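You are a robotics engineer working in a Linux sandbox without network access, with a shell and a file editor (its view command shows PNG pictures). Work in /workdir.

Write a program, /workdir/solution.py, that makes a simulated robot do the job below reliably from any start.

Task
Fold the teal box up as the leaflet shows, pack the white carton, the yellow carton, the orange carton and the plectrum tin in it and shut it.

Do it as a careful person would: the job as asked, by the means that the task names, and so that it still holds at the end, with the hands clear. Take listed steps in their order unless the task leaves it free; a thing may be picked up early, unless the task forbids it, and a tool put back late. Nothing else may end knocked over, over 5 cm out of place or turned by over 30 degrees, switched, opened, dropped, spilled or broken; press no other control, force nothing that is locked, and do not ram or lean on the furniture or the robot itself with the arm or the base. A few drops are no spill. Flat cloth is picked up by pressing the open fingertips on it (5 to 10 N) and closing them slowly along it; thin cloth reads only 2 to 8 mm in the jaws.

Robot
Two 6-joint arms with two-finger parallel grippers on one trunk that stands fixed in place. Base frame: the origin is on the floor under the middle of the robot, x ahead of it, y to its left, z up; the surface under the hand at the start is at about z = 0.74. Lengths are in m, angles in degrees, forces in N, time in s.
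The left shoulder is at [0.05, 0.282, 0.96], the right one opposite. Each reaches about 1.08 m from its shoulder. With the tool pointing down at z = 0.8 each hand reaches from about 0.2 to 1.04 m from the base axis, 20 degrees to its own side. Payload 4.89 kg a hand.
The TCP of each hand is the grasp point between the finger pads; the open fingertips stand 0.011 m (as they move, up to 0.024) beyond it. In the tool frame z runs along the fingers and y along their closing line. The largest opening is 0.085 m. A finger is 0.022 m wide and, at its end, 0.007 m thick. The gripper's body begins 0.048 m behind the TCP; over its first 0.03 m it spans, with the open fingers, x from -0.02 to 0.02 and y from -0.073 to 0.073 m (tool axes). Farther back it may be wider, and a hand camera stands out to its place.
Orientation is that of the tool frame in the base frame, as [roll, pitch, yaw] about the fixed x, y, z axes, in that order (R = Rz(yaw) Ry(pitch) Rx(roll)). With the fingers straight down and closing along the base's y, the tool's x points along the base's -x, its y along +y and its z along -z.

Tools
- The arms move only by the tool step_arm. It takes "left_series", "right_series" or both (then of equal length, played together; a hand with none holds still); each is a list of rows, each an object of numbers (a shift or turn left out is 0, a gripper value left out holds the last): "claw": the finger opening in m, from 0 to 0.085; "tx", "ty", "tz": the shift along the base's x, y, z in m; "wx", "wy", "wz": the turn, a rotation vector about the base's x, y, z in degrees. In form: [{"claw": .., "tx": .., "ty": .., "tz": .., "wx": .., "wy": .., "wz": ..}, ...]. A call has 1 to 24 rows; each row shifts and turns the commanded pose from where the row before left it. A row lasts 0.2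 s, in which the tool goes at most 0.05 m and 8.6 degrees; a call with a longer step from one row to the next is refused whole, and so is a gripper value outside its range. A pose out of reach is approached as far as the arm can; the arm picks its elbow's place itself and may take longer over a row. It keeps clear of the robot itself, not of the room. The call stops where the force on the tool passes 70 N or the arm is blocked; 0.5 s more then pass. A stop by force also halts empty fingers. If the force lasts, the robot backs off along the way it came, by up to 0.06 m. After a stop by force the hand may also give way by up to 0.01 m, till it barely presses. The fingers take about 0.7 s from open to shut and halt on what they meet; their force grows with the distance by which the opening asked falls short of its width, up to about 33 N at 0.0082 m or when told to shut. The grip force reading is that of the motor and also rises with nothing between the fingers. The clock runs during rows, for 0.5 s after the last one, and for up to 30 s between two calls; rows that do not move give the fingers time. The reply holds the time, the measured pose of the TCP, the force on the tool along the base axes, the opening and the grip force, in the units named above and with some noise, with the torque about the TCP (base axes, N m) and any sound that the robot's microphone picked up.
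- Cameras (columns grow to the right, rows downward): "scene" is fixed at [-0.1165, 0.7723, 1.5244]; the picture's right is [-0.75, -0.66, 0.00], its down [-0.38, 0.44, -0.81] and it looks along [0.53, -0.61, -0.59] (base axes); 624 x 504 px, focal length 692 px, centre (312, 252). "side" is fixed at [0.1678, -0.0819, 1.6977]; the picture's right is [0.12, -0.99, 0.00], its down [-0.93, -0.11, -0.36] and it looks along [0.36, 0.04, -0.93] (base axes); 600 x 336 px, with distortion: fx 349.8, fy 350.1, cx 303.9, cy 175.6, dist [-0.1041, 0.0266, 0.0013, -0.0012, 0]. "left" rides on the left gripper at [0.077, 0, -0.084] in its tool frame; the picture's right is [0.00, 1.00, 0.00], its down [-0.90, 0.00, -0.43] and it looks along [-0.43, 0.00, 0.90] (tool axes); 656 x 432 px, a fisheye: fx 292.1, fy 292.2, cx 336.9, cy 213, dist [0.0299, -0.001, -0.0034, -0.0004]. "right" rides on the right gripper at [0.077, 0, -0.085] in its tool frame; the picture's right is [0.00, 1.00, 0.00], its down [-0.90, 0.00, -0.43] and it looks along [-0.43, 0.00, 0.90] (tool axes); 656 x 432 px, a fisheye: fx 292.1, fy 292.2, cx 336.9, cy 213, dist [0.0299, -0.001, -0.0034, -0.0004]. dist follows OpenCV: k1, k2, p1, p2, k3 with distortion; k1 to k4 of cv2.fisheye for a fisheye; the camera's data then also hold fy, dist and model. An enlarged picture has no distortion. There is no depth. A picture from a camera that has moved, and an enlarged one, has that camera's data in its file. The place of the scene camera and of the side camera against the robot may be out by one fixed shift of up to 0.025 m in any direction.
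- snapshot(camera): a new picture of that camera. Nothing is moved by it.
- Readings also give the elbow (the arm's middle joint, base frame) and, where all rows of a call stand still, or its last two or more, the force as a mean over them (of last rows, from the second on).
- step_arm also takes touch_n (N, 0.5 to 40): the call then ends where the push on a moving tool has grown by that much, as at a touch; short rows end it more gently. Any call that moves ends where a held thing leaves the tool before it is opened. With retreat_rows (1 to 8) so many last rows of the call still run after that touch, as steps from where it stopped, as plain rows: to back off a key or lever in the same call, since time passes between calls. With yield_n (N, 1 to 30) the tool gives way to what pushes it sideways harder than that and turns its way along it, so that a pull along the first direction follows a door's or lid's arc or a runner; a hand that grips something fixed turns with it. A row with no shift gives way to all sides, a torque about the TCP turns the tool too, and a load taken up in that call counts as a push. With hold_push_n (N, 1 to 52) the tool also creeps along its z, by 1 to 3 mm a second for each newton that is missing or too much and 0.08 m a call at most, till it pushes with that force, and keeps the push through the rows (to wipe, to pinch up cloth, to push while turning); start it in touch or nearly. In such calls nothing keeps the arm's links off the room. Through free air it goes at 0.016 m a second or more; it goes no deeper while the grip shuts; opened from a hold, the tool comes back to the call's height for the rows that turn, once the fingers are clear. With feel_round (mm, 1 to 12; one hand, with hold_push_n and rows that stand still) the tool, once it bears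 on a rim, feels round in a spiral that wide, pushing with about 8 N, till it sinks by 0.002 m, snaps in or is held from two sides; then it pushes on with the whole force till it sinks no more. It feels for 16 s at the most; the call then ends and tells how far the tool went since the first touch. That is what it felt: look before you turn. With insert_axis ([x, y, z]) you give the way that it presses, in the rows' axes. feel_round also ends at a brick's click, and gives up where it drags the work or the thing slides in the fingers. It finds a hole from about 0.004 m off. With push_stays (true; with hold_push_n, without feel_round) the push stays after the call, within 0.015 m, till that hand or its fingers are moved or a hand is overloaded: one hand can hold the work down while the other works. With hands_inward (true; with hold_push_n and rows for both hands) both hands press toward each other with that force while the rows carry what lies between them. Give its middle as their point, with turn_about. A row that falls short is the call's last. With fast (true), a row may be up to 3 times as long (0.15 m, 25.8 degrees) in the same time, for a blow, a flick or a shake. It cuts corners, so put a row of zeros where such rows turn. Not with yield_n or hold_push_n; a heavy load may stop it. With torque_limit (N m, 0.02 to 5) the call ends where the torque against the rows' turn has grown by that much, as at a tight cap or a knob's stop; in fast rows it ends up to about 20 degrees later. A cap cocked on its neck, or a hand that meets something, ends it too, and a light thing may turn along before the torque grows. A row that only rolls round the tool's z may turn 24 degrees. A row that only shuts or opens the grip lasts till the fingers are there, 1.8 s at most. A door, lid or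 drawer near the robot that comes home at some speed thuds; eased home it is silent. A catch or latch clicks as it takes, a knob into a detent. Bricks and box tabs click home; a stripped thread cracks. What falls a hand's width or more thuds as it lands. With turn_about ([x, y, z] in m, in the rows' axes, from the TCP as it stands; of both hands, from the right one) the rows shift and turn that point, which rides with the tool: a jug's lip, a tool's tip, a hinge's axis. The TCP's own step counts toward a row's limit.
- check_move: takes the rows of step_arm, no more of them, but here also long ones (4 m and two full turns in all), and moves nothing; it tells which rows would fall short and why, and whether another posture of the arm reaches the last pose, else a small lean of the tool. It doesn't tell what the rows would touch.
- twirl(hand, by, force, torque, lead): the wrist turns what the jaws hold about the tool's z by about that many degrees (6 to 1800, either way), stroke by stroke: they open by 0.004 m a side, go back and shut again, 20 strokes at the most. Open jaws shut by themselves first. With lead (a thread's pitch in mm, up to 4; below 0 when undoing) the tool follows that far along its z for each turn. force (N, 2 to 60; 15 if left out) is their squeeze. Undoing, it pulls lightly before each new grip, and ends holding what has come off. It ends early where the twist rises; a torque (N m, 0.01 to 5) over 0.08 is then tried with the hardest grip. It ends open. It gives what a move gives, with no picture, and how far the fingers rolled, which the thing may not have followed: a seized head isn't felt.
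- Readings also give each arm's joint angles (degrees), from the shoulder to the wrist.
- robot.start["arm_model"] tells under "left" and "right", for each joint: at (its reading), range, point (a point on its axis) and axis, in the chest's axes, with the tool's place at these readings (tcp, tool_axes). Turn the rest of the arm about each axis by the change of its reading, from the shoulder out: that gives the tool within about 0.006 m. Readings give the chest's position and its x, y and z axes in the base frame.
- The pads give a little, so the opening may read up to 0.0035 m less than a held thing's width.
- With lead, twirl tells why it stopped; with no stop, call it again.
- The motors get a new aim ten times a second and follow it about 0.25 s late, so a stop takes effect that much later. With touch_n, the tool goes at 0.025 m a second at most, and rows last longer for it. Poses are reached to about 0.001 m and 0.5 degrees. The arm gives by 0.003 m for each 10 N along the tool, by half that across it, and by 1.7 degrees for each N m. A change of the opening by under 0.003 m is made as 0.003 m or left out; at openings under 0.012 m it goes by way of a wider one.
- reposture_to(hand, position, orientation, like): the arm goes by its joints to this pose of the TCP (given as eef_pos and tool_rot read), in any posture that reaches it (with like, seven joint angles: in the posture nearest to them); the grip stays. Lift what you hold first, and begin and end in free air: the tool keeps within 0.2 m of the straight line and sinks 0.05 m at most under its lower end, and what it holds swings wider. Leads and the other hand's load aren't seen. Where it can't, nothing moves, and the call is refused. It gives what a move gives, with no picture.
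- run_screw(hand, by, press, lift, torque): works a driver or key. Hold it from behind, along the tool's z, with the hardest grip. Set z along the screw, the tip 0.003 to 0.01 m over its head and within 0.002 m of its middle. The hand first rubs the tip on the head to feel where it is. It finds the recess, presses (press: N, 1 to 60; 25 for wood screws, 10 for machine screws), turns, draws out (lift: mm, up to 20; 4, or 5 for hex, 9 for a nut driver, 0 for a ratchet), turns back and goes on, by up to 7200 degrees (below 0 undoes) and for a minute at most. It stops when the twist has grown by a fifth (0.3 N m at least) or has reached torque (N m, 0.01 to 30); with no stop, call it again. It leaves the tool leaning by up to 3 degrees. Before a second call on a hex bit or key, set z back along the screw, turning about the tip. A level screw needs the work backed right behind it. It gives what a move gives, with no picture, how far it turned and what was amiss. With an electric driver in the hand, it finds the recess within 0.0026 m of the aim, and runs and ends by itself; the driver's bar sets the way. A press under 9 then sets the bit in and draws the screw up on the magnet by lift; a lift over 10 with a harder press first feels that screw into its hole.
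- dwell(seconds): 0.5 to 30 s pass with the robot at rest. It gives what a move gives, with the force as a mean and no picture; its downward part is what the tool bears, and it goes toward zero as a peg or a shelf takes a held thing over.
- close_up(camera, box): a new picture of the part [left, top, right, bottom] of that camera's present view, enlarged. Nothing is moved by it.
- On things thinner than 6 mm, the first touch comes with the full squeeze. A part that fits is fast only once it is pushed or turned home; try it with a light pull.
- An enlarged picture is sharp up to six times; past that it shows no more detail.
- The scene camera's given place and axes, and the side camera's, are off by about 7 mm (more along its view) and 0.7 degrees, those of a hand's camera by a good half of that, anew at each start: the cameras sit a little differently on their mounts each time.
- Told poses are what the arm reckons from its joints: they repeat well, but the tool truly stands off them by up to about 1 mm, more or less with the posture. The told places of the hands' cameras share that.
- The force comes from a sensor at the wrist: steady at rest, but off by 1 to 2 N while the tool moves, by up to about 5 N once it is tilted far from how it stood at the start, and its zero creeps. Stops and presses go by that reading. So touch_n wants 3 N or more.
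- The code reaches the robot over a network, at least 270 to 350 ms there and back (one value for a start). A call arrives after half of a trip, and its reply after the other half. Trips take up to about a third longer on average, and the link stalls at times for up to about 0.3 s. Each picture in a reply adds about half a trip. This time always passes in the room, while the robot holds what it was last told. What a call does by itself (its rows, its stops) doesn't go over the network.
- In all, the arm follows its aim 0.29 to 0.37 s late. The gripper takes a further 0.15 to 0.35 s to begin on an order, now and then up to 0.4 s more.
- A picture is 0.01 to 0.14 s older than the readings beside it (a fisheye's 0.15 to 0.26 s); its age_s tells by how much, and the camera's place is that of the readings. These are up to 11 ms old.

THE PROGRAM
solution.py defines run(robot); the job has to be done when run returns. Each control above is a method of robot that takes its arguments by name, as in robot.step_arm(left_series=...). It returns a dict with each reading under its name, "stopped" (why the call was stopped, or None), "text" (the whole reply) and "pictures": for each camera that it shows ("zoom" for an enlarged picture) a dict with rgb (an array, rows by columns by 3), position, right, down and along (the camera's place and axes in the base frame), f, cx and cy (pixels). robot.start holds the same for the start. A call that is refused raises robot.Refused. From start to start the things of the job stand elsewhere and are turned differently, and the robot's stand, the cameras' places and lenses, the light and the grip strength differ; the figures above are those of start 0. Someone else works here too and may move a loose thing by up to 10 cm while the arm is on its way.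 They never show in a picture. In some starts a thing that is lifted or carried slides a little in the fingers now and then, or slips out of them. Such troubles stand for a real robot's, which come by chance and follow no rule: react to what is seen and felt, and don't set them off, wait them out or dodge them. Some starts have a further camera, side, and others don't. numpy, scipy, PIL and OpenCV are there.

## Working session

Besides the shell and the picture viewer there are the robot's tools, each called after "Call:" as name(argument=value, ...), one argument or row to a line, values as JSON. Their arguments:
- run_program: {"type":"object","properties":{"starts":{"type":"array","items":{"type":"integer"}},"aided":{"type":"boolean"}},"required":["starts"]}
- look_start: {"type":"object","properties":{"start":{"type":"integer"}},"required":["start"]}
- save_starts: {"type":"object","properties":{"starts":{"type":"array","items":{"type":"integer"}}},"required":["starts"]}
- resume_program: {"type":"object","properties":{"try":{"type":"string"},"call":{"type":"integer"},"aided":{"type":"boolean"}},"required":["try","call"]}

Start 0 reads:
t: 0.0
left_eef_pos: [0.5004, 0.253, 1.0664]
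left_tool_rot: [180.0, 0.0, 180.0]
left_ft_force: [0.0, 0.0, 0.0]
left_ft_torque: [0.0, 0.0, 0.0]
left_opening: 0.0851
left_gripper_force: 0.1
left_joint angles: [4.2, -4.5, 0.0, 105.5, 101.1, 90.0, 4.3]
left_elbow: [0.0261, 0.415, 1.3839]
right_eef_pos: [0.5248, -0.1967, 1.0735]
right_tool_rot: [179.9, 0.0, -180.0]
right_ft_force: [0.0, 0.0, 0.0]
right_ft_torque: [0.0, 0.0, 0.0]
right_opening: 0.0851
right_gripper_force: 0.0
right_joint angles: [10.6, 1.6, 0.0, 98.6, 100.2, 89.9, 10.5]
right_elbow: [0.071, -0.4107, 1.385]
chest position: [0.0, -0.0001, 0.9599]
chest axes: [[1.0, 0.0, 0.0], [0.0, 1.0, 0.0], [0.0, 0.0, 1.0]]
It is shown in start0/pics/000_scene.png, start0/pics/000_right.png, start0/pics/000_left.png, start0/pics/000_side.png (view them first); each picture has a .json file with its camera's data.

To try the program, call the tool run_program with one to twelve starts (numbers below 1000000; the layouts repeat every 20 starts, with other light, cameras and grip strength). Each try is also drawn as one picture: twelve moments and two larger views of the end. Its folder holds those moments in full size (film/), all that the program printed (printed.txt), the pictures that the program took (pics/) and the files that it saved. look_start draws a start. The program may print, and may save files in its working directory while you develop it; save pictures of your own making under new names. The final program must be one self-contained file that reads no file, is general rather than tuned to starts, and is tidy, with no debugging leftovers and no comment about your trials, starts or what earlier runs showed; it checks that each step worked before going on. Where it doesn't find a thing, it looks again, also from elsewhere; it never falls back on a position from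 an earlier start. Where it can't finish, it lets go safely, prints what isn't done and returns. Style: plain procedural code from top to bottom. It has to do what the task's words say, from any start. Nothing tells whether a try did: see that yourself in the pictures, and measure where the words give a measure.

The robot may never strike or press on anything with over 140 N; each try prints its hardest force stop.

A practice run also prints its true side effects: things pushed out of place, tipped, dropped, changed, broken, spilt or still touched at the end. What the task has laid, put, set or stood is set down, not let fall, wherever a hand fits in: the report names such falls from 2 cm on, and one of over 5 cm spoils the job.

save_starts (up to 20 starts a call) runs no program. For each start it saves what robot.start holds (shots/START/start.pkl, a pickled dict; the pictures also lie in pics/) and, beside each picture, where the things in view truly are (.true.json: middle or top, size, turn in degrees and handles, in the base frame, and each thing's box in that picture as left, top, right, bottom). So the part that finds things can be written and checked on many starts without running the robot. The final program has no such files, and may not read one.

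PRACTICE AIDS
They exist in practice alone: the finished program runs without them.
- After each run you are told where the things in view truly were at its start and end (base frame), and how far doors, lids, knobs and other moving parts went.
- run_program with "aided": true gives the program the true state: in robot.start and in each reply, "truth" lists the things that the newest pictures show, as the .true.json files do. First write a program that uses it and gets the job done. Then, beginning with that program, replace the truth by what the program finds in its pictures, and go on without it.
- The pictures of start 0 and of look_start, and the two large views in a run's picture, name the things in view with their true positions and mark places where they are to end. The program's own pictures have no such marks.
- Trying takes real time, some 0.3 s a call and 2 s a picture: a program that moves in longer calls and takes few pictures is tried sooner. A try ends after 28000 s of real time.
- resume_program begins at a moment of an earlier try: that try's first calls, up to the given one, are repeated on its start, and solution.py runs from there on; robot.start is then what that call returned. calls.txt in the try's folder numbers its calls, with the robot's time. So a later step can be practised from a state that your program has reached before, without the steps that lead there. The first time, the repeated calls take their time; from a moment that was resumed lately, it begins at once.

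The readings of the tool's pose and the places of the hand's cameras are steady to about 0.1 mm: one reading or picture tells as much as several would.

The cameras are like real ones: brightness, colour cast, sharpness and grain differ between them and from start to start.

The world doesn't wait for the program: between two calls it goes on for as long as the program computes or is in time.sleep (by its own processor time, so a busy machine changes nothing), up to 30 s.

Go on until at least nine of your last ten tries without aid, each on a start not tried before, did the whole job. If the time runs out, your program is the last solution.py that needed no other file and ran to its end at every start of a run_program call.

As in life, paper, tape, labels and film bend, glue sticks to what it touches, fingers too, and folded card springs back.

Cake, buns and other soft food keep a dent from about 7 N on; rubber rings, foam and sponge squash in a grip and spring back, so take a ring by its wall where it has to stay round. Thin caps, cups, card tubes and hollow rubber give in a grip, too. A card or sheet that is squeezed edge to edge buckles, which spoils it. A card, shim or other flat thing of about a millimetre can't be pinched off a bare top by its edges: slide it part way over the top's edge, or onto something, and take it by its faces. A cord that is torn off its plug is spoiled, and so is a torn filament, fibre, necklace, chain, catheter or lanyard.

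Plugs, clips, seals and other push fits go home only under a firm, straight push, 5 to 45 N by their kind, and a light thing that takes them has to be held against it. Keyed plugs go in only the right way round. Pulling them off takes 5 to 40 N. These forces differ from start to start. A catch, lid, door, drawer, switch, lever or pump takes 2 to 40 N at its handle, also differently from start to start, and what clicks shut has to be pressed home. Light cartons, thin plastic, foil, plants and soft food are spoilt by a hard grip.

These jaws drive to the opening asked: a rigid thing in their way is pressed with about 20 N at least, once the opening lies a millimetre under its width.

```bash
cd /workdir; ls -laR . | head -50; nproc; free -g; python3 -c "import cv2, numpy, scipy; print(cv2.__version__, numpy.__version__, scipy.__version__)"; python3 --version
```

```text
.:
total 16
drwxr-xr-x  4 agent agent 4096 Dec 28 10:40 .
drwxr-xr-x 22 root  root  4096 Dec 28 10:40 ..
drwxr-xr-x  2 agent agent 4096 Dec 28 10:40 pics
drwxr-xr-x  3 agent agent 4096 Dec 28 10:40 start0

./pics:
total 8
drwxr-xr-x 2 agent agent 4096 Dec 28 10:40 .
drwxr-xr-x 4 agent agent 4096 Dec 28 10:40 ..

./start0:
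total 12
drwxr-xr-x 3 agent agent 4096 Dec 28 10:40 .
drwxr-xr-x 4 agent agent 4096 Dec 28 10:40 ..
drwxr-xr-x 2 agent agent 4096 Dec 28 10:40 pics

./start0/pics:
total 1664
drwxr-xr-x 2 agent agent   4096 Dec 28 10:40 .
drwxr-xr-x 3 agent agent   4096 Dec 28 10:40 ..
-rw-r--r-- 1 agent agent    271 Jan  1  1970 000_left.json
-rw-r--r-- 1 agent agent 441984 Jan  1  1970 000_left.png
-rw-r--r-- 1 agent agent    273 Jan  1  1970 000_right.json
-rw-r--r-- 1 agent agent 375652 Jan  1  1970 000_right.png
-rw-r--r-- 1 agent agent    200 Jan  1  1970 000_scene.json
-rw-r--r-- 1 agent agent 502422 Jan  1  1970 000_scene.png
-rw-r--r-- 1 agent agent    277 Jan  1  1970 000_side.json
-rw-r--r-- 1 agent agent 352555 Jan  1  1970 000_side.png
2
               total        used        free      shared  buff/cache   available
Mem:               3           0           3           0           0           3
Swap:              0           0           0
4.12.0 2.3.5 1.16.1
Python 3.13.15
```

View /workdir/start0/pics/000_scene.png

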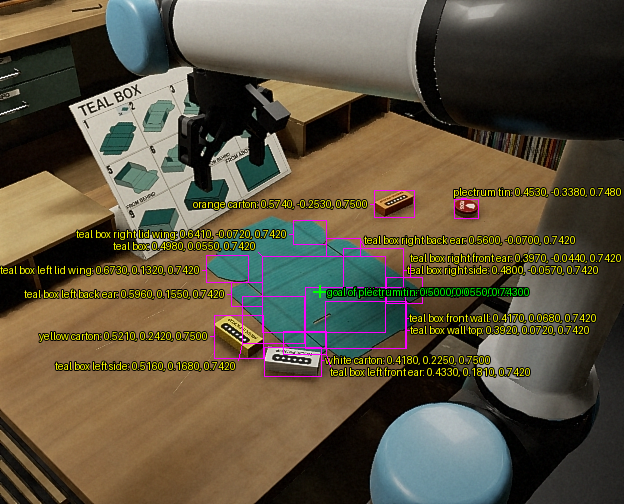

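View /workdir/start0/pics/000_right.png

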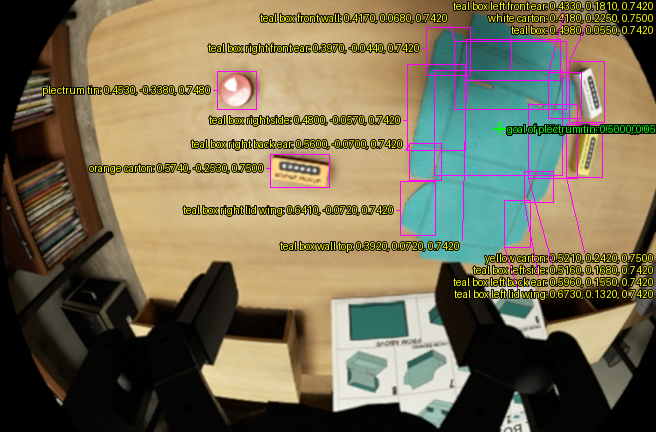

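View /workdir/start0/pics/000_left.png

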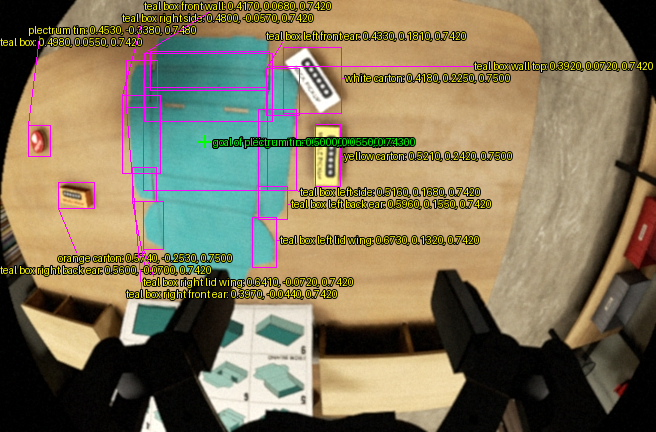

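View /workdir/start0/pics/000_side.png

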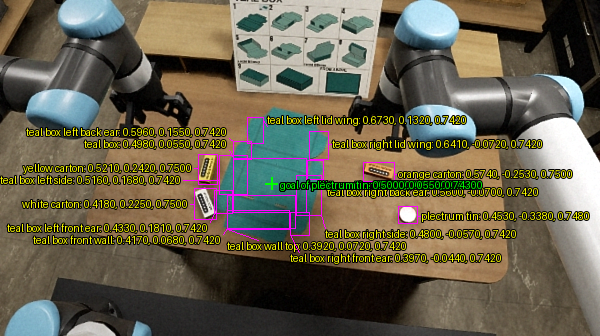

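Call:
save_starts(
  starts=[0,1,2,3,4,5,6,7,8,9,10,11,12,13,14,15,16,17,18,19],
)

```text
shots/0: start.pkl, pics/000_scene.true.json, pics/000_right.true.json, pics/000_left.true.json, pics/000_side.true.json
shots/1: start.pkl, pics/000_scene.true.json, pics/000_right.true.json, pics/000_left.true.json, pics/000_side.true.json
shots/2: start.pkl, pics/000_scene.true.json, pics/000_right.true.json, pics/000_left.true.json, pics/000_side.true.json
shots/3: start.pkl, pics/000_scene.true.json, pics/000_right.true.json, pics/000_left.true.json, pics/000_side.true.json
shots/4: start.pkl, pics/000_scene.true.json, pics/000_right.true.json, pics/000_left.true.json, pics/000_side.true.json
shots/5: start.pkl, pics/000_scene.true.json, pics/000_right.true.json, pics/000_left.true.json, pics/000_side.true.json
shots/6: start.pkl, pics/000_scene.true.json, pics/000_right.true.json, pics/000_left.true.json, pics/000_side.true.json
shots/7: start.pkl, pics/000_scene.true.json, pics/000_right.true.json, pics/000_left.true.json, pics/000_side.true.json
shots/8: start.pkl, pics/000_scene.true.json, pics/000_right.true.json, pics/000_left.true.json, pics/000_side.true.json
shots/9: start.pkl, pics/000_scene.true.json, pics/000_right.true.json, pics/000_left.true.json, pics/000_side.true.json
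shots/10: start.pkl, pics/000_scene.true.json, pics/000_right.true.json, pics/000_left.true.json, pics/000_side.true.json
shots/11: start.pkl, pics/000_scene.true.json, pics/000_right.true.json, pics/000_left.true.json, pics/000_side.true.json
shots/12: start.pkl, pics/000_scene.true.json, pics/000_right.true.json, pics/000_left.true.json, pics/000_side.true.json
shots/13: start.pkl, pics/000_scene.true.json, pics/000_right.true.json, pics/000_left.true.json, pics/000_side.true.json
shots/14: start.pkl, pics/000_scene.true.json, pics/000_right.true.json, pics/000_left.true.json, pics/000_side.true.json
shots/15: start.pkl, pics/000_scene.true.json, pics/000_right.true.json, pics/000_left.true.json, pics/000_side.true.json
shots/16: start.pkl, pics/000_scene.true.json, pics/000_right.true.json, pics/000_left.true.json, pics/000_side.true.json
shots/17: start.pkl, pics/000_scene.true.json, pics/000_right.true.json, pics/000_left.true.json, pics/000_side.true.json
shots/18: start.pkl, pics/000_scene.true.json, pics/000_right.true.json, pics/000_left.true.json, pics/000_side.true.json
shots/19: start.pkl, pics/000_scene.true.json, pics/000_right.true.json, pics/000_left.true.json, pics/000_side.true.json
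```

```bash
cd /workdir; cat start0/pics/*.json; ls -R shots | head -40
```

```text
{"position": [0.4228, 0.2533, 1.1504], "right": [-0.0011, 1.0, -0.001], "down": [0.9023, 0.0014, 0.431], "along": [0.431, -0.0004, -0.9023], "f": 292.1, "cx": 336.9, "cy": 213.0, "fy": 292.2, "dist": [0.0299, -0.001, -0.0034, -0.0004], "model": "fisheye", "age_s": 0.226}{"position": [0.4483, -0.1967, 1.157], "right": [-0.0015, 1.0, -0.0004], "down": [0.9029, 0.0016, 0.4299], "along": [0.4299, 0.0003, -0.9029], "f": 292.1, "cx": 336.9, "cy": 213.0, "fy": 292.2, "dist": [0.0299, -0.001, -0.0034, -0.0004], "model": "fisheye", "age_s": 0.253}{"position": [-0.1165, 0.7723, 1.5244], "right": [-0.7545, -0.6563, 0.0], "down": [-0.3843, 0.4418, -0.8107], "along": [0.5321, -0.6116, -0.5855], "f": 692.4, "cx": 312.0, "cy": 252.0, "age_s": 0.031}{"position": [0.1678, -0.0819, 1.6977], "right": [0.1228, -0.9924, 0.0], "down": [-0.9254, -0.1145, -0.3613], "along": [0.3586, 0.0444, -0.9325], "f": 349.8, "cx": 303.9, "cy": 175.6, "fy": 350.1, "dist": [-0.1041, 0.0266, 0.0013, -0.0012, 0], "model": "radial", "age_s": 0.03}shots:
0
1
10
11
12
13
14
15
16
17
18
19
2
3
4
5
6
7
8
9

shots/0:
pics
start.pkl

shots/0/pics:
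000_left.json
000_left.png
000_left.true.json
000_right.json
000_right.png
000_right.true.json
000_scene.json
000_scene.png
000_scene.true.json
000_side.json
000_side.png
000_side.true.json
```

```bash
cd /workdir; cat shots/0/pics/000_side.true.json; echo; python3 -c "
import pickle
s=pickle.load(open('shots/0/start.pkl','rb'))
for k,v in s.items():
    if k=='pictures':
        for c,p in v.items(): print(c,{a:(b if a!='rgb' else b.shape) for a,b in p.items()})
    else: print(k,repr(v))
"
```

```text
{"time_s": 0.0, "things": [{"name": "teal box", "centre": [0.498, 0.055, 0.742], "size": [0.183, 0.118, 0.003], "yaw": -99.0, "tilt": 0, "foot_top_z": [0.74, 0.743], "box": [233, 158, 306, 212]}, {"name": "white carton", "centre": [0.418, 0.225, 0.75], "size": [0.082, 0.032, 0.02], "yaw": 33.0, "tilt": 0, "foot_top_z": [0.74, 0.76], "box": [194, 188, 216, 219]}, {"name": "teal box inside", "top": [0.5, 0.055, 0.743], "size": [0.156, 0.081], "yaw": -99.0}, {"name": "yellow carton", "centre": [0.521, 0.242, 0.75], "size": [0.082, 0.032, 0.02], "yaw": -2.0, "tilt": 0, "foot_top_z": [0.74, 0.76], "box": [198, 154, 217, 184]}, {"name": "orange carton", "centre": [0.574, -0.253, 0.75], "size": [0.082, 0.032, 0.02], "yaw": 80.0, "tilt": 0, "foot_top_z": [0.74, 0.76], "box": [363, 162, 394, 181]}, {"name": "plectrum tin", "centre": [0.453, -0.338, 0.748], "size": [0.048, 0.048, 0.016], "yaw": 120.0, "tilt": 0, "foot_top_z": [0.74, 0.756], "box": [398, 206, 417, 223]}, {"name": "teal box left side", "centre": [0.516, 0.168, 0.742], "moves": "turns", "axis": [0.99, -0.16, 0.0], "pivot": [0.513, 0.146, 0.742], "now": -0.0, "shut_open": [90.0, 0.0], "box": [219, 155, 247, 194]}, {"name": "teal box left front ear", "centre": [0.433, 0.181, 0.742], "handles": [[0.41, 0.176, 0.742]],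 "moves": "turns", "axis": [0.16, 0.99, 0.0], "pivot": [0.461, 0.178, 0.742], "now": -0.0, "shut_open": [90.0, 0.0], "box": [214, 190, 232, 213]}, {"name": "teal box left back ear", "centre": [0.596, 0.155, 0.742], "handles": [[0.614, 0.143, 0.742]], "moves": "turns", "axis": [-0.16, -0.99, 0.0], "pivot": [0.571, 0.16, 0.742], "now": 0.0, "shut_open": [90.0, 0.0], "box": [233, 141, 251, 159]}, {"name": "teal box right back ear", "centre": [0.56, -0.07, 0.742], "handles": [[0.58, -0.069, 0.742]], "moves": "turns", "axis": [-0.16, -0.99, 0.0], "pivot": [0.535, -0.067, 0.742], "now": 0.0, "shut_open": [90.0, 0.0], "box": [307, 160, 323, 179]}, {"name": "teal box right side", "centre": [0.48, -0.057, 0.742], "moves": "turns", "axis": [-0.99, 0.16, 0.0], "pivot": [0.484, -0.035, 0.742], "now": -0.0, "shut_open": [90.0, 0.0], "box": [296, 175, 321, 215]}, {"name": "teal box right lid wing", "centre": [0.641, -0.072, 0.742], "handles": [[0.649, -0.086, 0.741]], "moves": "turns", "axis": [-0.99, 0.16, 0.0], "pivot": [0.641, -0.055, 0.742], "now": 0.0, "shut_open": [90.0, 0.0], "box": [309, 131, 328, 159]}, {"name": "teal box front wall", "centre": [0.417, 0.068, 0.742], "moves": "turns", "axis": [0.16, 0.99, 0.0], "pivot": [0.44, 0.065, 0.742], "now": -0.0, "shut_open": [90.0, 0.0], "box": [227, 195, 295, 228]}, {"name": "teal box wall top", "centre": [0.392, 0.072, 0.742], "moves": "turns", "axis": [0.16, 0.99, 0.0], "pivot": [0.395, 0.072, 0.742], "now": 0.0, "shut_open": [90.0, 0.0], "box": [227, 210, 289, 229]}, {"name": "teal box right front ear", "centre": [0.397, -0.044, 0.742], "handles": [[0.376, -0.036, 0.742]], "moves": "turns", "axis": [0.16, 0.99, 0.0], "pivot": [0.425, -0.049, 0.742], "now": -0.0, "shut_open": [90.0, 0.0], "box": [290, 212, 309, 235]}, {"name": "teal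 box left lid wing", "centre": [0.673, 0.132, 0.742], "handles": [[0.686, 0.143, 0.741]], "moves": "turns", "axis": [0.99, -0.16, 0.0], "pivot": [0.668, 0.116, 0.742], "now": 0.0, "shut_open": [90.0, 0.0], "box": [247, 117, 263, 143]}]}
stopped None
text 't: 0.0\nleft_eef_pos: [0.5004, 0.253, 1.0664]\nleft_tool_rot: [180.0, 0.0, 180.0]\nleft_ft_force: [0.0, 0.0, 0.0]\nleft_ft_torque: [0.0, 0.0, 0.0]\nleft_opening: 0.0851\nleft_gripper_force: 0.1\nleft_joint angles: [4.2, -4.5, 0.0, 105.5, 101.1, 90.0, 4.3]\nleft_elbow: [0.0261, 0.415, 1.3839]\nright_eef_pos: [0.5248, -0.1967, 1.0735]\nright_tool_rot: [179.9, 0.0, -180.0]\nright_ft_force: [0.0, 0.0, 0.0]\nright_ft_torque: [0.0, 0.0, 0.0]\nright_opening: 0.0851\nright_gripper_force: 0.0\nright_joint angles: [10.6, 1.6, 0.0, 98.6, 100.2, 89.9, 10.5]\nright_elbow: [0.071, -0.4107, 1.385]\nchest position: [0.0, -0.0001, 0.9599]\nchest axes: [[1.0, 0.0, 0.0], [0.0, 1.0, 0.0], [0.0, 0.0, 1.0]]'
t 0.0
left_eef_pos [0.5004, 0.253, 1.0664]
left_tool_rot [180.0, 0.0, 180.0]
left_ft_force [0.0, 0.0, 0.0]
left_ft_torque [0.0, 0.0, 0.0]
left_opening 0.0851
left_gripper_force 0.1
left_joint angles [4.2, -4.5, 0.0, 105.5, 101.1, 90.0, 4.3]
left_elbow [0.0261, 0.415, 1.3839]
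right_eef_pos [0.5248, -0.1967, 1.0735]
right_tool_rot [179.9, 0.0, -180.0]
right_ft_force [0.0, 0.0, 0.0]
right_ft_torque [0.0, 0.0, 0.0]
right_opening 0.0851
right_gripper_force 0.0
right_joint angles [10.6, 1.6, 0.0, 98.6, 100.2, 89.9, 10.5]
right_elbow [0.071, -0.4107, 1.385]
chest position [0.0, -0.0001, 0.9599]
chest axes [[1.0, 0.0, 0.0], [0.0, 1.0, 0.0], [0.0, 0.0, 1.0]]
scene {'position': array([-0.1165,  0.7723,  1.5244]), 'right': array([-0.7545, -0.6563,  0.    ]), 'down': array([-0.3843,  0.4418, -0.8107]), 'along': array([ 0.5321, -0.6116, -0.5855]), 'f': 692.4, 'cx': 312.0, 'cy': 252.0, 'age_s': 0.031, 'rgb': (504, 624, 3)}
right {'position': array([ 0.4483, -0.1967,  1.157 ]), 'right': array([-1.5e-03,  1.0e+00, -4.0e-04]), 'down': array([0.9029, 0.0016, 0.4299]), 'along': array([ 4.299e-01,  3.000e-04, -9.029e-01]), 'f': 292.1, 'cx': 336.9, 'cy': 213.0, 'fy': 292.2, 'dist': array([ 0.0299, -0.001 , -0.0034, -0.0004]), 'model': 'fisheye', 'age_s': 0.253, 'rgb': (432, 656, 3)}
left {'position': array([0.4228, 0.2533, 1.1504]), 'right': array([-0.0011,  1.    , -0.001 ]), 'down': array([0.9023, 0.0014, 0.431 ]), 'along': array([ 4.310e-01, -4.000e-04, -9.023e-01]), 'f': 292.1, 'cx': 336.9, 'cy': 213.0, 'fy': 292.2, 'dist': array([ 0.0299, -0.001 , -0.0034, -0.0004]), 'model': 'fisheye', 'age_s': 0.226, 'rgb': (432, 656, 3)}
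side {'position': array([ 0.1678, -0.0819,  1.6977]), 'right': array([ 0.1228, -0.9924,  0.    ]), 'down': array([-0.9254, -0.1145, -0.3613]), 'along': array([ 0.3586,  0.0444, -0.9325]), 'f': 349.8, 'cx': 303.9, 'cy': 175.6, 'fy': 350.1, 'dist': array([-0.1041,  0.0266,  0.0013, -0.0012,  0.    ]), 'model': 'radial', 'age_s': 0.03, 'rgb': (336, 600, 3)}
arm_model {'left': {'at': [4.24, -4.49, 0.0, 105.54, 101.09, 90.0, 4.26], 'range': [[-170.0, 170.0], [-95.0, 112.0], [0.0, 0.0], [2.0, 164.0], [-66.0, 273.0], [-170.0, 170.0], [-175.0, 175.0]], 'point': [[0.06, 0.42, 0.0], [0.0498, 0.2824, 0.0], [0.0498, 0.2824, 0.0], [0.0263, 0.4155, 0.4237], [0.41, 0.387, 0.3485], [0.4006, 0.2604, 0.3485], [0.5004, 0.253, 0.2486]], 'axis': [[0.0, 0.0, -1.0], [0.074, 0.9973, 0.0], [0.0, 0.0, 0.0], [0.074, 0.9973, 0.0], [-0.074, -0.9973, 0.0], [0.9973, -0.074, 0.0006], [-0.0006, 0.0, 1.0]], 'slides': [False, False, False, False, False, False, False], 'tcp': [0.5005, 0.253, 0.1066], 'tool_axes': [[-1.0, -0.0002, -0.0006], [-0.0002, 1.0, 0.0], [0.0006, 0.0, -1.0]]}, 'right': {'at': [10.57, 1.63, 0.0, 98.57, 100.19, 89.94, 10.53], 'range': [[-170.0, 170.0], [-95.0, 112.0], [0.0, 0.0], [2.0, 164.0], [-66.0, 273.0], [-170.0, 170.0], [-175.0, 175.0]], 'point': [[0.06, -0.42, 0.0], [0.0347, -0.2843, 0.0], [0.0347, -0.2843, 0.0], [0.0706, -0.4109, 0.4248], [0.4499, -0.3401, 0.3554], [0.4266, -0.2153, 0.3554], [0.5248, -0.1969, 0.2553]], 'axis': [[0.0, 0.0, 1.0], [-0.1834, 0.983, 0.0], [0.0, 0.0, 0.0], [-0.1834, 0.983, 0.0], [0.1834, -0.983, 0.0], [-0.983, -0.1834, 0.0003], [-0.0005, 0.0009, -1.0]], 'slides': [False, False, False, False, False, False, False], 'tcp': [0.5248, -0.1967, 0.1133], 'tool_axes': [[-1.0, -0.0007, 0.0005], [-0.0007, 1.0, 0.0009], [-0.0005, 0.0009, -1.0]]}}
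```

```bash
cd /workdir; python3 -c "
import json,glob,pickle
import numpy as np
for i in range(20):
    d={}
    for f in glob.glob(f'shots/{i}/pics/*.true.json'):
        for t in json.load(open(f))['things']: d[t['name']]=t
    s=pickle.load(open(f'shots/{i}/start.pkl','rb'))
    print(i, list(s['pictures']), s['left_eef_pos'], s['right_eef_pos'], s['chest position'])
    for n in d:
        t=d[n]
        if 'size' in t: print('    ',n,t.get('centre',t.get('top')),t['size'],t['yaw'])
    print('   ',[n for n in d if 'size' not in d[n]])
"
```

```text
0 ['scene', 'right', 'left', 'side'] [0.5004, 0.253, 1.0664] [0.5248, -0.1967, 1.0735] [0.0, -0.0001, 0.9599]
     teal box [0.498, 0.055, 0.742] [0.183, 0.118, 0.003] -99.0
     white carton [0.418, 0.225, 0.75] [0.082, 0.032, 0.02] 33.0
     teal box inside [0.5, 0.055, 0.743] [0.156, 0.081] -99.0
     yellow carton [0.521, 0.242, 0.75] [0.082, 0.032, 0.02] -2.0
     orange carton [0.574, -0.253, 0.75] [0.082, 0.032, 0.02] 80.0
     plectrum tin [0.453, -0.338, 0.748] [0.048, 0.048, 0.016] 120.0
    ['teal box left side', 'teal box left front ear', 'teal box left back ear', 'teal box right back ear', 'teal box right side', 'teal box right lid wing', 'teal box front wall', 'teal box wall top', 'teal box right front ear', 'teal box left lid wing']
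1 ['scene', 'right', 'left', 'side'] [0.5866, 0.1908, 1.072] [0.6241, -0.353, 1.0461] [0.0002, -0.0002, 0.96]
     teal box [0.612, -0.07, 0.741] [0.183, 0.118, 0.003] -99.0
     white carton [0.511, 0.273, 0.75] [0.082, 0.032, 0.02] 40.0
     teal box inside [0.614, -0.071, 0.743] [0.156, 0.081] -99.0
     yellow carton [0.632, 0.3, 0.75] [0.082, 0.032, 0.02] 38.0
     orange carton [0.655, -0.317, 0.75] [0.082, 0.032, 0.02] -125.0
     plectrum tin [0.522, -0.313, 0.748] [0.048, 0.048, 0.016] -169.0
    ['teal box right back ear', 'teal box right side', 'teal box left front ear', 'teal box left side', 'teal box right lid wing', 'teal box right front ear', 'teal box left back ear', 'teal box back wall', 'teal box front wall', 'teal box wall top']
2 ['scene', 'right', 'left', 'side'] [0.5318, 0.1771, 1.0261] [0.6991, -0.3683, 1.0158] [-0.0001, -0.0001, 0.9601]
     teal box [0.463, -0.009, 0.741] [0.183, 0.118, 0.003] -108.0
     white carton [0.465, 0.221, 0.75] [0.082, 0.032, 0.02] -117.0
     teal box inside [0.464, -0.009, 0.743] [0.156, 0.081] -108.0
     yellow carton [0.582, 0.245, 0.75] [0.082, 0.032, 0.02] -96.0
     orange carton [0.524, -0.244, 0.75] [0.082, 0.032, 0.02] 113.0
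     plectrum tin [0.417, -0.265, 0.748] [0.048, 0.048, 0.016] -151.0
    ['teal box left side', 'teal box left back ear', 'teal box left front ear', 'teal box left lid wing', 'teal box back wall', 'teal box front wall', 'teal box right lid wing', 'teal box wall top', 'teal box inner wall', 'teal box lid']
3 ['scene', 'right', 'left', 'side'] [0.5049, 0.3303, 1.0649] [0.5469, -0.1221, 1.0606] [0.0001, -0.0, 0.9599]
     teal box [0.603, 0.083, 0.741] [0.183, 0.118, 0.003] -94.0
     white carton [0.519, 0.364, 0.75] [0.082, 0.032, 0.02] -87.0
     teal box inside [0.605, 0.083, 0.743] [0.156, 0.081] -94.0
     yellow carton [0.656, 0.376, 0.75] [0.082, 0.032, 0.02] 119.0
     orange carton [0.687, -0.219, 0.75] [0.082, 0.032, 0.02] 174.0
     plectrum tin [0.506, -0.174, 0.748] [0.048, 0.048, 0.016] 116.0
    ['teal box right side', 'teal box right front ear', 'teal box left front ear', 'teal box right back ear', 'teal box left side', 'teal box front wall', 'teal box wall top', 'teal box right lid wing', 'teal box inner wall', 'teal box left back ear']
4 ['scene', 'right', 'left', 'side'] [0.6654, 0.3399, 0.9982] [0.585, -0.232, 1.0379] [-0.0, 0.0002, 0.9601]
     teal box [0.502, 0.058, 0.741] [0.183, 0.118, 0.003] -105.0
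     white carton [0.444, 0.294, 0.75] [0.082, 0.032, 0.02] 86.0
     teal box inside [0.504, 0.058, 0.743] [0.156, 0.081] -105.0
     yellow carton [0.547, 0.327, 0.75] [0.082, 0.032, 0.02] 168.0
     orange carton [0.523, -0.235, 0.75] [0.082, 0.032, 0.02] 42.0
     plectrum tin [0.432, -0.23, 0.748] [0.048, 0.048, 0.016] 75.0
     box folding leaflet [0.917, 0.088, 0.873] [0.42, 0.193, 0.265] -107.0
    ['teal box left back ear', 'teal box right lid wing', 'teal box left side', 'teal box right back ear', 'teal box left lid wing', 'teal box right side', 'teal box left front ear', 'teal box lid', 'teal box lid flap']
5 ['scene', 'right', 'left', 'side'] [0.695, 0.3382, 1.0103] [0.5471, -0.1221, 1.0444] [-0.0, 0.0, 0.9599]
     teal box [0.49, 0.043, 0.741] [0.183, 0.118, 0.003] 97.0
     white carton [0.367, 0.375, 0.75] [0.082, 0.032, 0.02] -44.0
     teal box inside [0.488, 0.042, 0.743] [0.156, 0.081] 97.0
     yellow carton [0.475, 0.318, 0.75] [0.082, 0.032, 0.02] -32.0
     orange carton [0.476, -0.152, 0.75] [0.082, 0.032, 0.02] -92.0
     plectrum tin [0.379, -0.2, 0.748] [0.048, 0.048, 0.016] -135.0
     box folding leaflet [0.847, 0.067, 0.873] [0.42, 0.193, 0.265] -94.0
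    ['teal box left side', 'teal box left front ear', 'teal box left back ear', 'teal box right front ear', 'teal box front wall', 'teal box wall top', 'teal box inner wall', 'teal box back wall', 'teal box left lid wing']
6 ['scene', 'right', 'left', 'side'] [0.6598, 0.2575, 1.0072] [0.5949, -0.2664, 1.0503] [-0.0001, 0.0002, 0.9602]
     teal box [0.529, 0.036, 0.741] [0.183, 0.118, 0.003] -114.0
     white carton [0.509, 0.276, 0.75] [0.082, 0.032, 0.02] -61.0
     teal box inside [0.531, 0.036, 0.743] [0.156, 0.081] -114.0
     yellow carton [0.621, 0.341, 0.75] [0.082, 0.032, 0.02] -172.0
     orange carton [0.644, -0.306, 0.75] [0.082, 0.032, 0.02] 162.0
     plectrum tin [0.523, -0.203, 0.748] [0.048, 0.048, 0.016] 17.0
    ['teal box left side', 'teal box left back ear', 'teal box left front ear', 'teal box left lid wing', 'teal box right lid wing', 'teal box right back ear', 'teal box back wall', 'teal box right side', 'teal box front wall', 'teal box lid']
7 ['scene', 'right', 'left', 'side'] [0.6132, 0.1071, 1.0694] [0.5786, -0.3335, 1.002] [0.0, -0.0001, 0.9601]
     teal box [0.499, -0.093, 0.742] [0.183, 0.118, 0.003] 179.0
     white carton [0.475, 0.22, 0.75] [0.082, 0.032, 0.02] -84.0
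     teal box inside [0.499, -0.095, 0.743] [0.156, 0.081] 179.0
     yellow carton [0.599, 0.226, 0.75] [0.082, 0.032, 0.02] 169.0
     orange carton [0.632, -0.392, 0.75] [0.082, 0.032, 0.02] -110.0
     plectrum tin [0.544, -0.368, 0.748] [0.048, 0.048, 0.016] -138.0
    ['teal box left lid wing', 'teal box lid flap', 'teal box lid', 'teal box left back ear', 'teal box back wall', 'teal box right lid wing', 'teal box left front ear', 'teal box inner wall', 'teal box left side', 'teal box wall top']
8 ['scene', 'right', 'left', 'side'] [0.6304, 0.2638, 1.0682] [0.5704, -0.2869, 1.0317] [0.0001, -0.0001, 0.96]
     teal box [0.53, 0.013, 0.741] [0.183, 0.118, 0.003] -104.0
     white carton [0.408, 0.192, 0.75] [0.082, 0.032, 0.02] 57.0
     teal box inside [0.532, 0.012, 0.743] [0.156, 0.081] -104.0
     yellow carton [0.551, 0.219, 0.75] [0.082, 0.032, 0.02] -113.0
     orange carton [0.584, -0.353, 0.75] [0.082, 0.032, 0.02] -102.0
     plectrum tin [0.42, -0.318, 0.748] [0.048, 0.048, 0.016] -52.0
    ['teal box right back ear', 'teal box right lid wing', 'teal box right side', 'teal box left side', 'teal box left back ear', 'teal box left front ear', 'teal box left lid wing', 'teal box right front ear', 'teal box back wall', 'teal box lid']
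9 ['scene', 'right', 'left', 'side'] [0.6248, 0.2252, 0.9749] [0.644, -0.2913, 1.0342] [-0.0, -0.0001, 0.9602]
     teal box [0.431, -0.026, 0.741] [0.183, 0.118, 0.003] -85.0
     white carton [0.368, 0.28, 0.75] [0.082, 0.032, 0.02] 137.0
     teal box inside [0.432, -0.026, 0.743] [0.156, 0.081] -85.0
     yellow carton [0.538, 0.244, 0.75] [0.082, 0.032, 0.02] 40.0
     orange carton [0.467, -0.221, 0.75] [0.082, 0.032, 0.02] -105.0
     plectrum tin [0.362, -0.277, 0.748] [0.048, 0.048, 0.016] 58.0
     box folding leaflet [0.862, 0.014, 0.873] [0.42, 0.193, 0.265] -103.0
    ['teal box left lid wing', 'teal box left back ear', 'teal box lid flap', 'teal box lid', 'teal box left side', 'teal box right lid wing', 'teal box right back ear', 'teal box back wall', 'teal box right side']
10 ['scene', 'right', 'left', 'side'] [0.6091, 0.3423, 1.0456] [0.6117, -0.1256, 1.0481] [-0.0, 0.0001, 0.96]
     teal box [0.553, 0.073, 0.741] [0.183, 0.118, 0.003] 67.0
     white carton [0.467, 0.32, 0.75] [0.082, 0.032, 0.02] 165.0
     teal box inside [0.551, 0.073, 0.743] [0.156, 0.081] 67.0
     yellow carton [0.575, 0.36, 0.75] [0.082, 0.032, 0.02] 86.0
     orange carton [0.621, -0.203, 0.75] [0.082, 0.032, 0.02] -120.0
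     plectrum tin [0.514, -0.147, 0.748] [0.048, 0.048, 0.016] 48.0
    ['teal box left front ear', 'teal box left side', 'teal box right back ear', 'teal box right side', 'teal box inner wall', 'teal box wall top', 'teal box front wall', 'teal box right lid wing', 'teal box right front ear', 'teal box left back ear']
11 ['scene', 'right', 'left', 'side'] [0.7102, 0.3324, 1.0242] [0.7331, -0.2983, 0.9815] [0.0001, 0.0, 0.9601]
     teal box [0.59, 0.023, 0.741] [0.183, 0.118, 0.003] -54.0
     white carton [0.564, 0.238, 0.75] [0.082, 0.032, 0.02] 145.0
     teal box inside [0.591, 0.024, 0.743] [0.156, 0.081] -54.0
     yellow carton [0.679, 0.261, 0.75] [0.082, 0.032, 0.02] 135.0
     orange carton [0.674, -0.271, 0.75] [0.082, 0.032, 0.02] 64.0
     plectrum tin [0.59, -0.25, 0.748] [0.048, 0.048, 0.016] 166.0
    ['teal box left lid wing', 'teal box right front ear', 'teal box lid flap', 'teal box right side', 'teal box left back ear', 'teal box lid', 'teal box right back ear', 'teal box back wall', 'teal box left side', 'teal box right lid wing']
12 ['scene', 'right', 'left', 'side'] [0.5651, 0.2964, 0.9868] [0.5496, -0.1096, 1.0525] [-0.0, 0.0, 0.9602]
     teal box [0.5, 0.073, 0.741] [0.183, 0.118, 0.003] 114.0
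     white carton [0.365, 0.378, 0.75] [0.082, 0.032, 0.02] 8.0
     teal box inside [0.498, 0.073, 0.743] [0.156, 0.081] 114.0
     yellow carton [0.54, 0.397, 0.75] [0.082, 0.032, 0.02] -167.0
     orange carton [0.517, -0.224, 0.75] [0.082, 0.032, 0.02] -19.0
     plectrum tin [0.39, -0.176, 0.748] [0.048, 0.048, 0.016] -100.0
    ['teal box right front ear', 'teal box right side', 'teal box inner wall', 'teal box wall top', 'teal box front wall', 'teal box left side', 'teal box left back ear', 'teal box left front ear', 'teal box right back ear', 'teal box left lid wing']
13 ['scene', 'right', 'left', 'side'] [0.555, 0.0791, 1.082] [0.5317, -0.4034, 1.0226] [0.0001, 0.0001, 0.9597]
     teal box [0.48, -0.134, 0.741] [0.183, 0.118, 0.003] -54.0
     white carton [0.431, 0.167, 0.75] [0.082, 0.032, 0.02] 88.0
     teal box inside [0.481, -0.133, 0.743] [0.156, 0.081] -54.0
     yellow carton [0.59, 0.222, 0.75] [0.082, 0.032, 0.02] 154.0
     orange carton [0.565, -0.364, 0.75] [0.082, 0.032, 0.02] 139.0
     plectrum tin [0.458, -0.38, 0.748] [0.048, 0.048, 0.016] 100.0
    ['teal box right front ear', 'teal box right side', 'teal box left lid wing', 'teal box left back ear', 'teal box lid', 'teal box lid flap', 'teal box right back ear', 'teal box wall top', 'teal box inner wall', 'teal box front wall']
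14 ['scene', 'right', 'left', 'side'] [0.5739, 0.3431, 1.0092] [0.6535, -0.2418, 1.0101] [-0.0001, -0.0001, 0.96]
     teal box [0.545, 0.079, 0.741] [0.183, 0.118, 0.003] -90.0
     white carton [0.551, 0.324, 0.75] [0.082, 0.032, 0.02] 2.0
     teal box inside [0.546, 0.079, 0.743] [0.156, 0.081] -90.0
     yellow carton [0.644, 0.361, 0.75] [0.082, 0.032, 0.02] -96.0
     orange carton [0.617, -0.242, 0.75] [0.082, 0.032, 0.02] 21.0
     plectrum tin [0.573, -0.141, 0.748] [0.048, 0.048, 0.016] -16.0
    ['teal box left side', 'teal box left back ear', 'teal box left front ear', 'teal box left lid wing', 'teal box right back ear', 'teal box right lid wing', 'teal box right side', 'teal box back wall', 'teal box front wall', 'teal box right front ear']
15 ['scene', 'right', 'left', 'side'] [0.4728, 0.441, 0.974] [0.5546, -0.082, 1.0111] [-0.0001, -0.0002, 0.9599]
     teal box [0.546, 0.134, 0.741] [0.183, 0.118, 0.003] -119.0
     white carton [0.505, 0.448, 0.75] [0.082, 0.032, 0.02] 158.0
     teal box inside [0.548, 0.134, 0.743] [0.156, 0.081] -119.0
     yellow carton [0.652, 0.427, 0.75] [0.082, 0.032, 0.02] 49.0
     orange carton [0.637, -0.137, 0.75] [0.082, 0.032, 0.02] -148.0
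     plectrum tin [0.503, -0.099, 0.748] [0.048, 0.048, 0.016] -8.0
    ['teal box right back ear', 'teal box right lid wing', 'teal box left front ear', 'teal box right side', 'teal box back wall', 'teal box lid', 'teal box left side', 'teal box inner wall', 'teal box right front ear', 'teal box wall top']
16 ['scene', 'right', 'left', 'side'] [0.5525, 0.3556, 1.0608] [0.5371, -0.1619, 1.07] [0.0001, 0.0001, 0.9599]
     teal box [0.537, 0.037, 0.741] [0.183, 0.118, 0.003] -97.0
     white carton [0.498, 0.295, 0.75] [0.082, 0.032, 0.02] 111.0
     teal box inside [0.538, 0.036, 0.743] [0.156, 0.081] -97.0
     yellow carton [0.6, 0.371, 0.75] [0.082, 0.032, 0.02] 73.0
     orange carton [0.59, -0.177, 0.75] [0.082, 0.032, 0.02] -24.0
     plectrum tin [0.494, -0.253, 0.748] [0.048, 0.048, 0.016] 91.0
    ['teal box right side', 'teal box right back ear', 'teal box right front ear', 'teal box right lid wing', 'teal box left side', 'teal box left front ear', 'teal box back wall', 'teal box left back ear', 'teal box front wall', 'teal box wall top']
17 ['scene', 'right', 'left', 'side'] [0.6772, 0.3875, 1.0698] [0.5359, -0.1644, 1.0228] [-0.0, -0.0, 0.96]
     teal box [0.613, 0.027, 0.741] [0.183, 0.118, 0.003] -89.0
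     white carton [0.523, 0.243, 0.75] [0.082, 0.032, 0.02] -71.0
     teal box inside [0.615, 0.027, 0.743] [0.156, 0.081] -89.0
     yellow carton [0.631, 0.312, 0.75] [0.082, 0.032, 0.02] -29.0
     orange carton [0.619, -0.213, 0.75] [0.082, 0.032, 0.02] 102.0
     plectrum tin [0.591, -0.309, 0.748] [0.048, 0.048, 0.016] 19.0
    ['teal box right front ear', 'teal box right side', 'teal box right back ear', 'teal box front wall', 'teal box wall top', 'teal box inner wall', 'teal box back wall', 'teal box right lid wing', 'teal box left back ear', 'teal box left front ear']
18 ['scene', 'right', 'left', 'side'] [0.5391, 0.1534, 1.0785] [0.6347, -0.2786, 1.0438] [0.0001, -0.0001, 0.96]
     teal box [0.41, -0.011, 0.741] [0.183, 0.118, 0.003] -66.0
     white carton [0.386, 0.19, 0.75] [0.082, 0.032, 0.02] 88.0
     teal box inside [0.412, -0.01, 0.743] [0.156, 0.081] -66.0
     yellow carton [0.556, 0.218, 0.75] [0.082, 0.032, 0.02] 155.0
     orange carton [0.548, -0.316, 0.75] [0.082, 0.032, 0.02] 107.0
     plectrum tin [0.444, -0.282, 0.748] [0.048, 0.048, 0.016] -13.0
     box folding leaflet [0.829, 0.0, 0.873] [0.42, 0.193, 0.265] -92.0
    ['teal box left lid wing', 'teal box lid', 'teal box left back ear', 'teal box lid flap', 'teal box back wall', 'teal box right back ear', 'teal box left side', 'teal box right lid wing', 'teal box right side']
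19 ['scene', 'right', 'left', 'side'] [0.5674, 0.1773, 1.0422] [0.5656, -0.2691, 0.9782] [-0.0001, -0.0002, 0.96]
     teal box [0.545, -0.025, 0.741] [0.183, 0.118, 0.003] -64.0
     white carton [0.52, 0.199, 0.75] [0.082, 0.032, 0.02] -24.0
     teal box inside [0.547, -0.025, 0.743] [0.156, 0.081] -64.0
     yellow carton [0.619, 0.198, 0.75] [0.082, 0.032, 0.02] -105.0
     orange carton [0.69, -0.286, 0.75] [0.082, 0.032, 0.02] -44.0
     plectrum tin [0.561, -0.253, 0.748] [0.048, 0.048, 0.016] -57.0
    ['teal box right front ear', 'teal box right side', 'teal box left back ear', 'teal box right back ear', 'teal box left lid wing', 'teal box left side', 'teal box front wall', 'teal box wall top', 'teal box inner wall', 'teal box back wall']
```

```bash
cd /workdir; python3 -c "
from PIL import Image
ims=[Image.open(f'shots/{i}/pics/000_scene.png') for i in range(20)]
W,H=ims[0].size
print([im.size for im in ims])
m=Image.new('RGB',(5*400,4*323))
for i,im in enumerate(ims): m.paste(im.resize((400,323)),((i%5)*400,(i//5)*323))
m.save('/tmp/m.png')
"
```

```text
[(624, 504), (624, 504), (624, 504), (624, 504), (624, 504), (624, 504), (624, 504), (624, 504), (624, 504), (624, 504), (624, 504), (624, 504), (624, 504), (624, 504), (624, 504), (624, 504), (624, 504), (624, 504), (624, 504), (624, 504)]
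```

View /tmp/m.png

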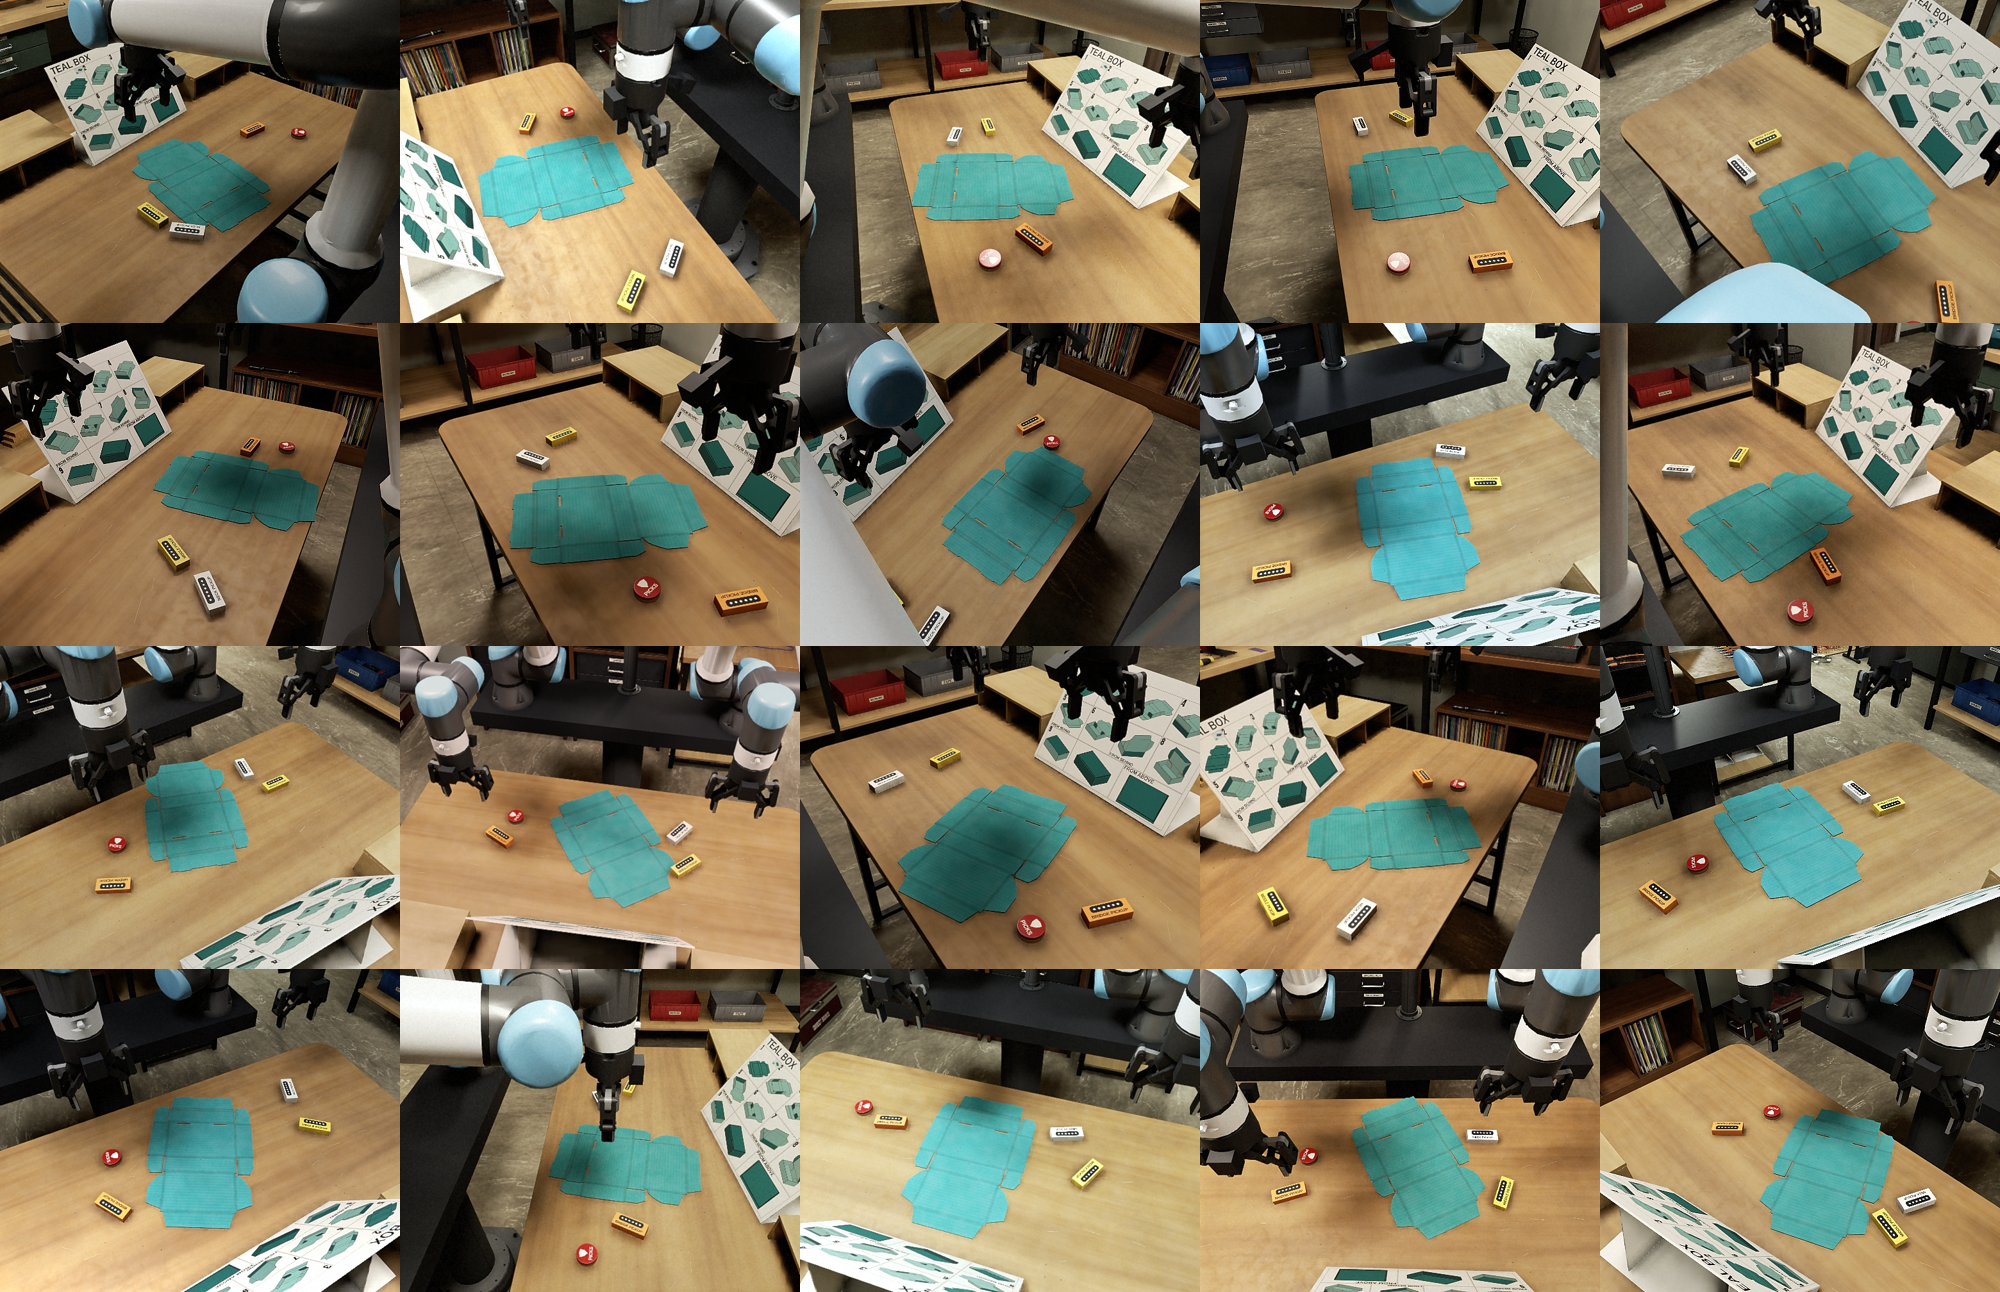

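```bash
cd /workdir; cat > solution.py <<'EOF'
import numpy as np, json
from PIL import Image
def run(robot):
    r = robot.close_up(camera="side", box=[225,0,395,100])
    print(r.keys(), r["text"])
    print({k:v for k,v in r["pictures"]["zoom"].items() if k!="rgb"}, r["pictures"]["zoom"]["rgb"].shape)
    r = robot.close_up(camera="side", box=[200,100,340,250])
    r = robot.step_arm(left_series=[{"ty":0.02}]*8+[{}]*2)
    print(r["text"], r["pictures"].keys())
    r = robot.close_up(camera="scene", box=[60,60,300,270])
    r = robot.step_arm(right_series=[{"ty":0.025,"wy":-5,"tx":0.005}]*10+[{}]*2)
    print(r["text"])
    r = robot.snapshot(camera="right")
    r = robot.close_up(camera="right", box=[200,60,480,300])
    print(robot.start.get("truth"))
    print([m for m in dir(robot) if not m.startswith("_")])
EOF
```

```text
(no output)
```

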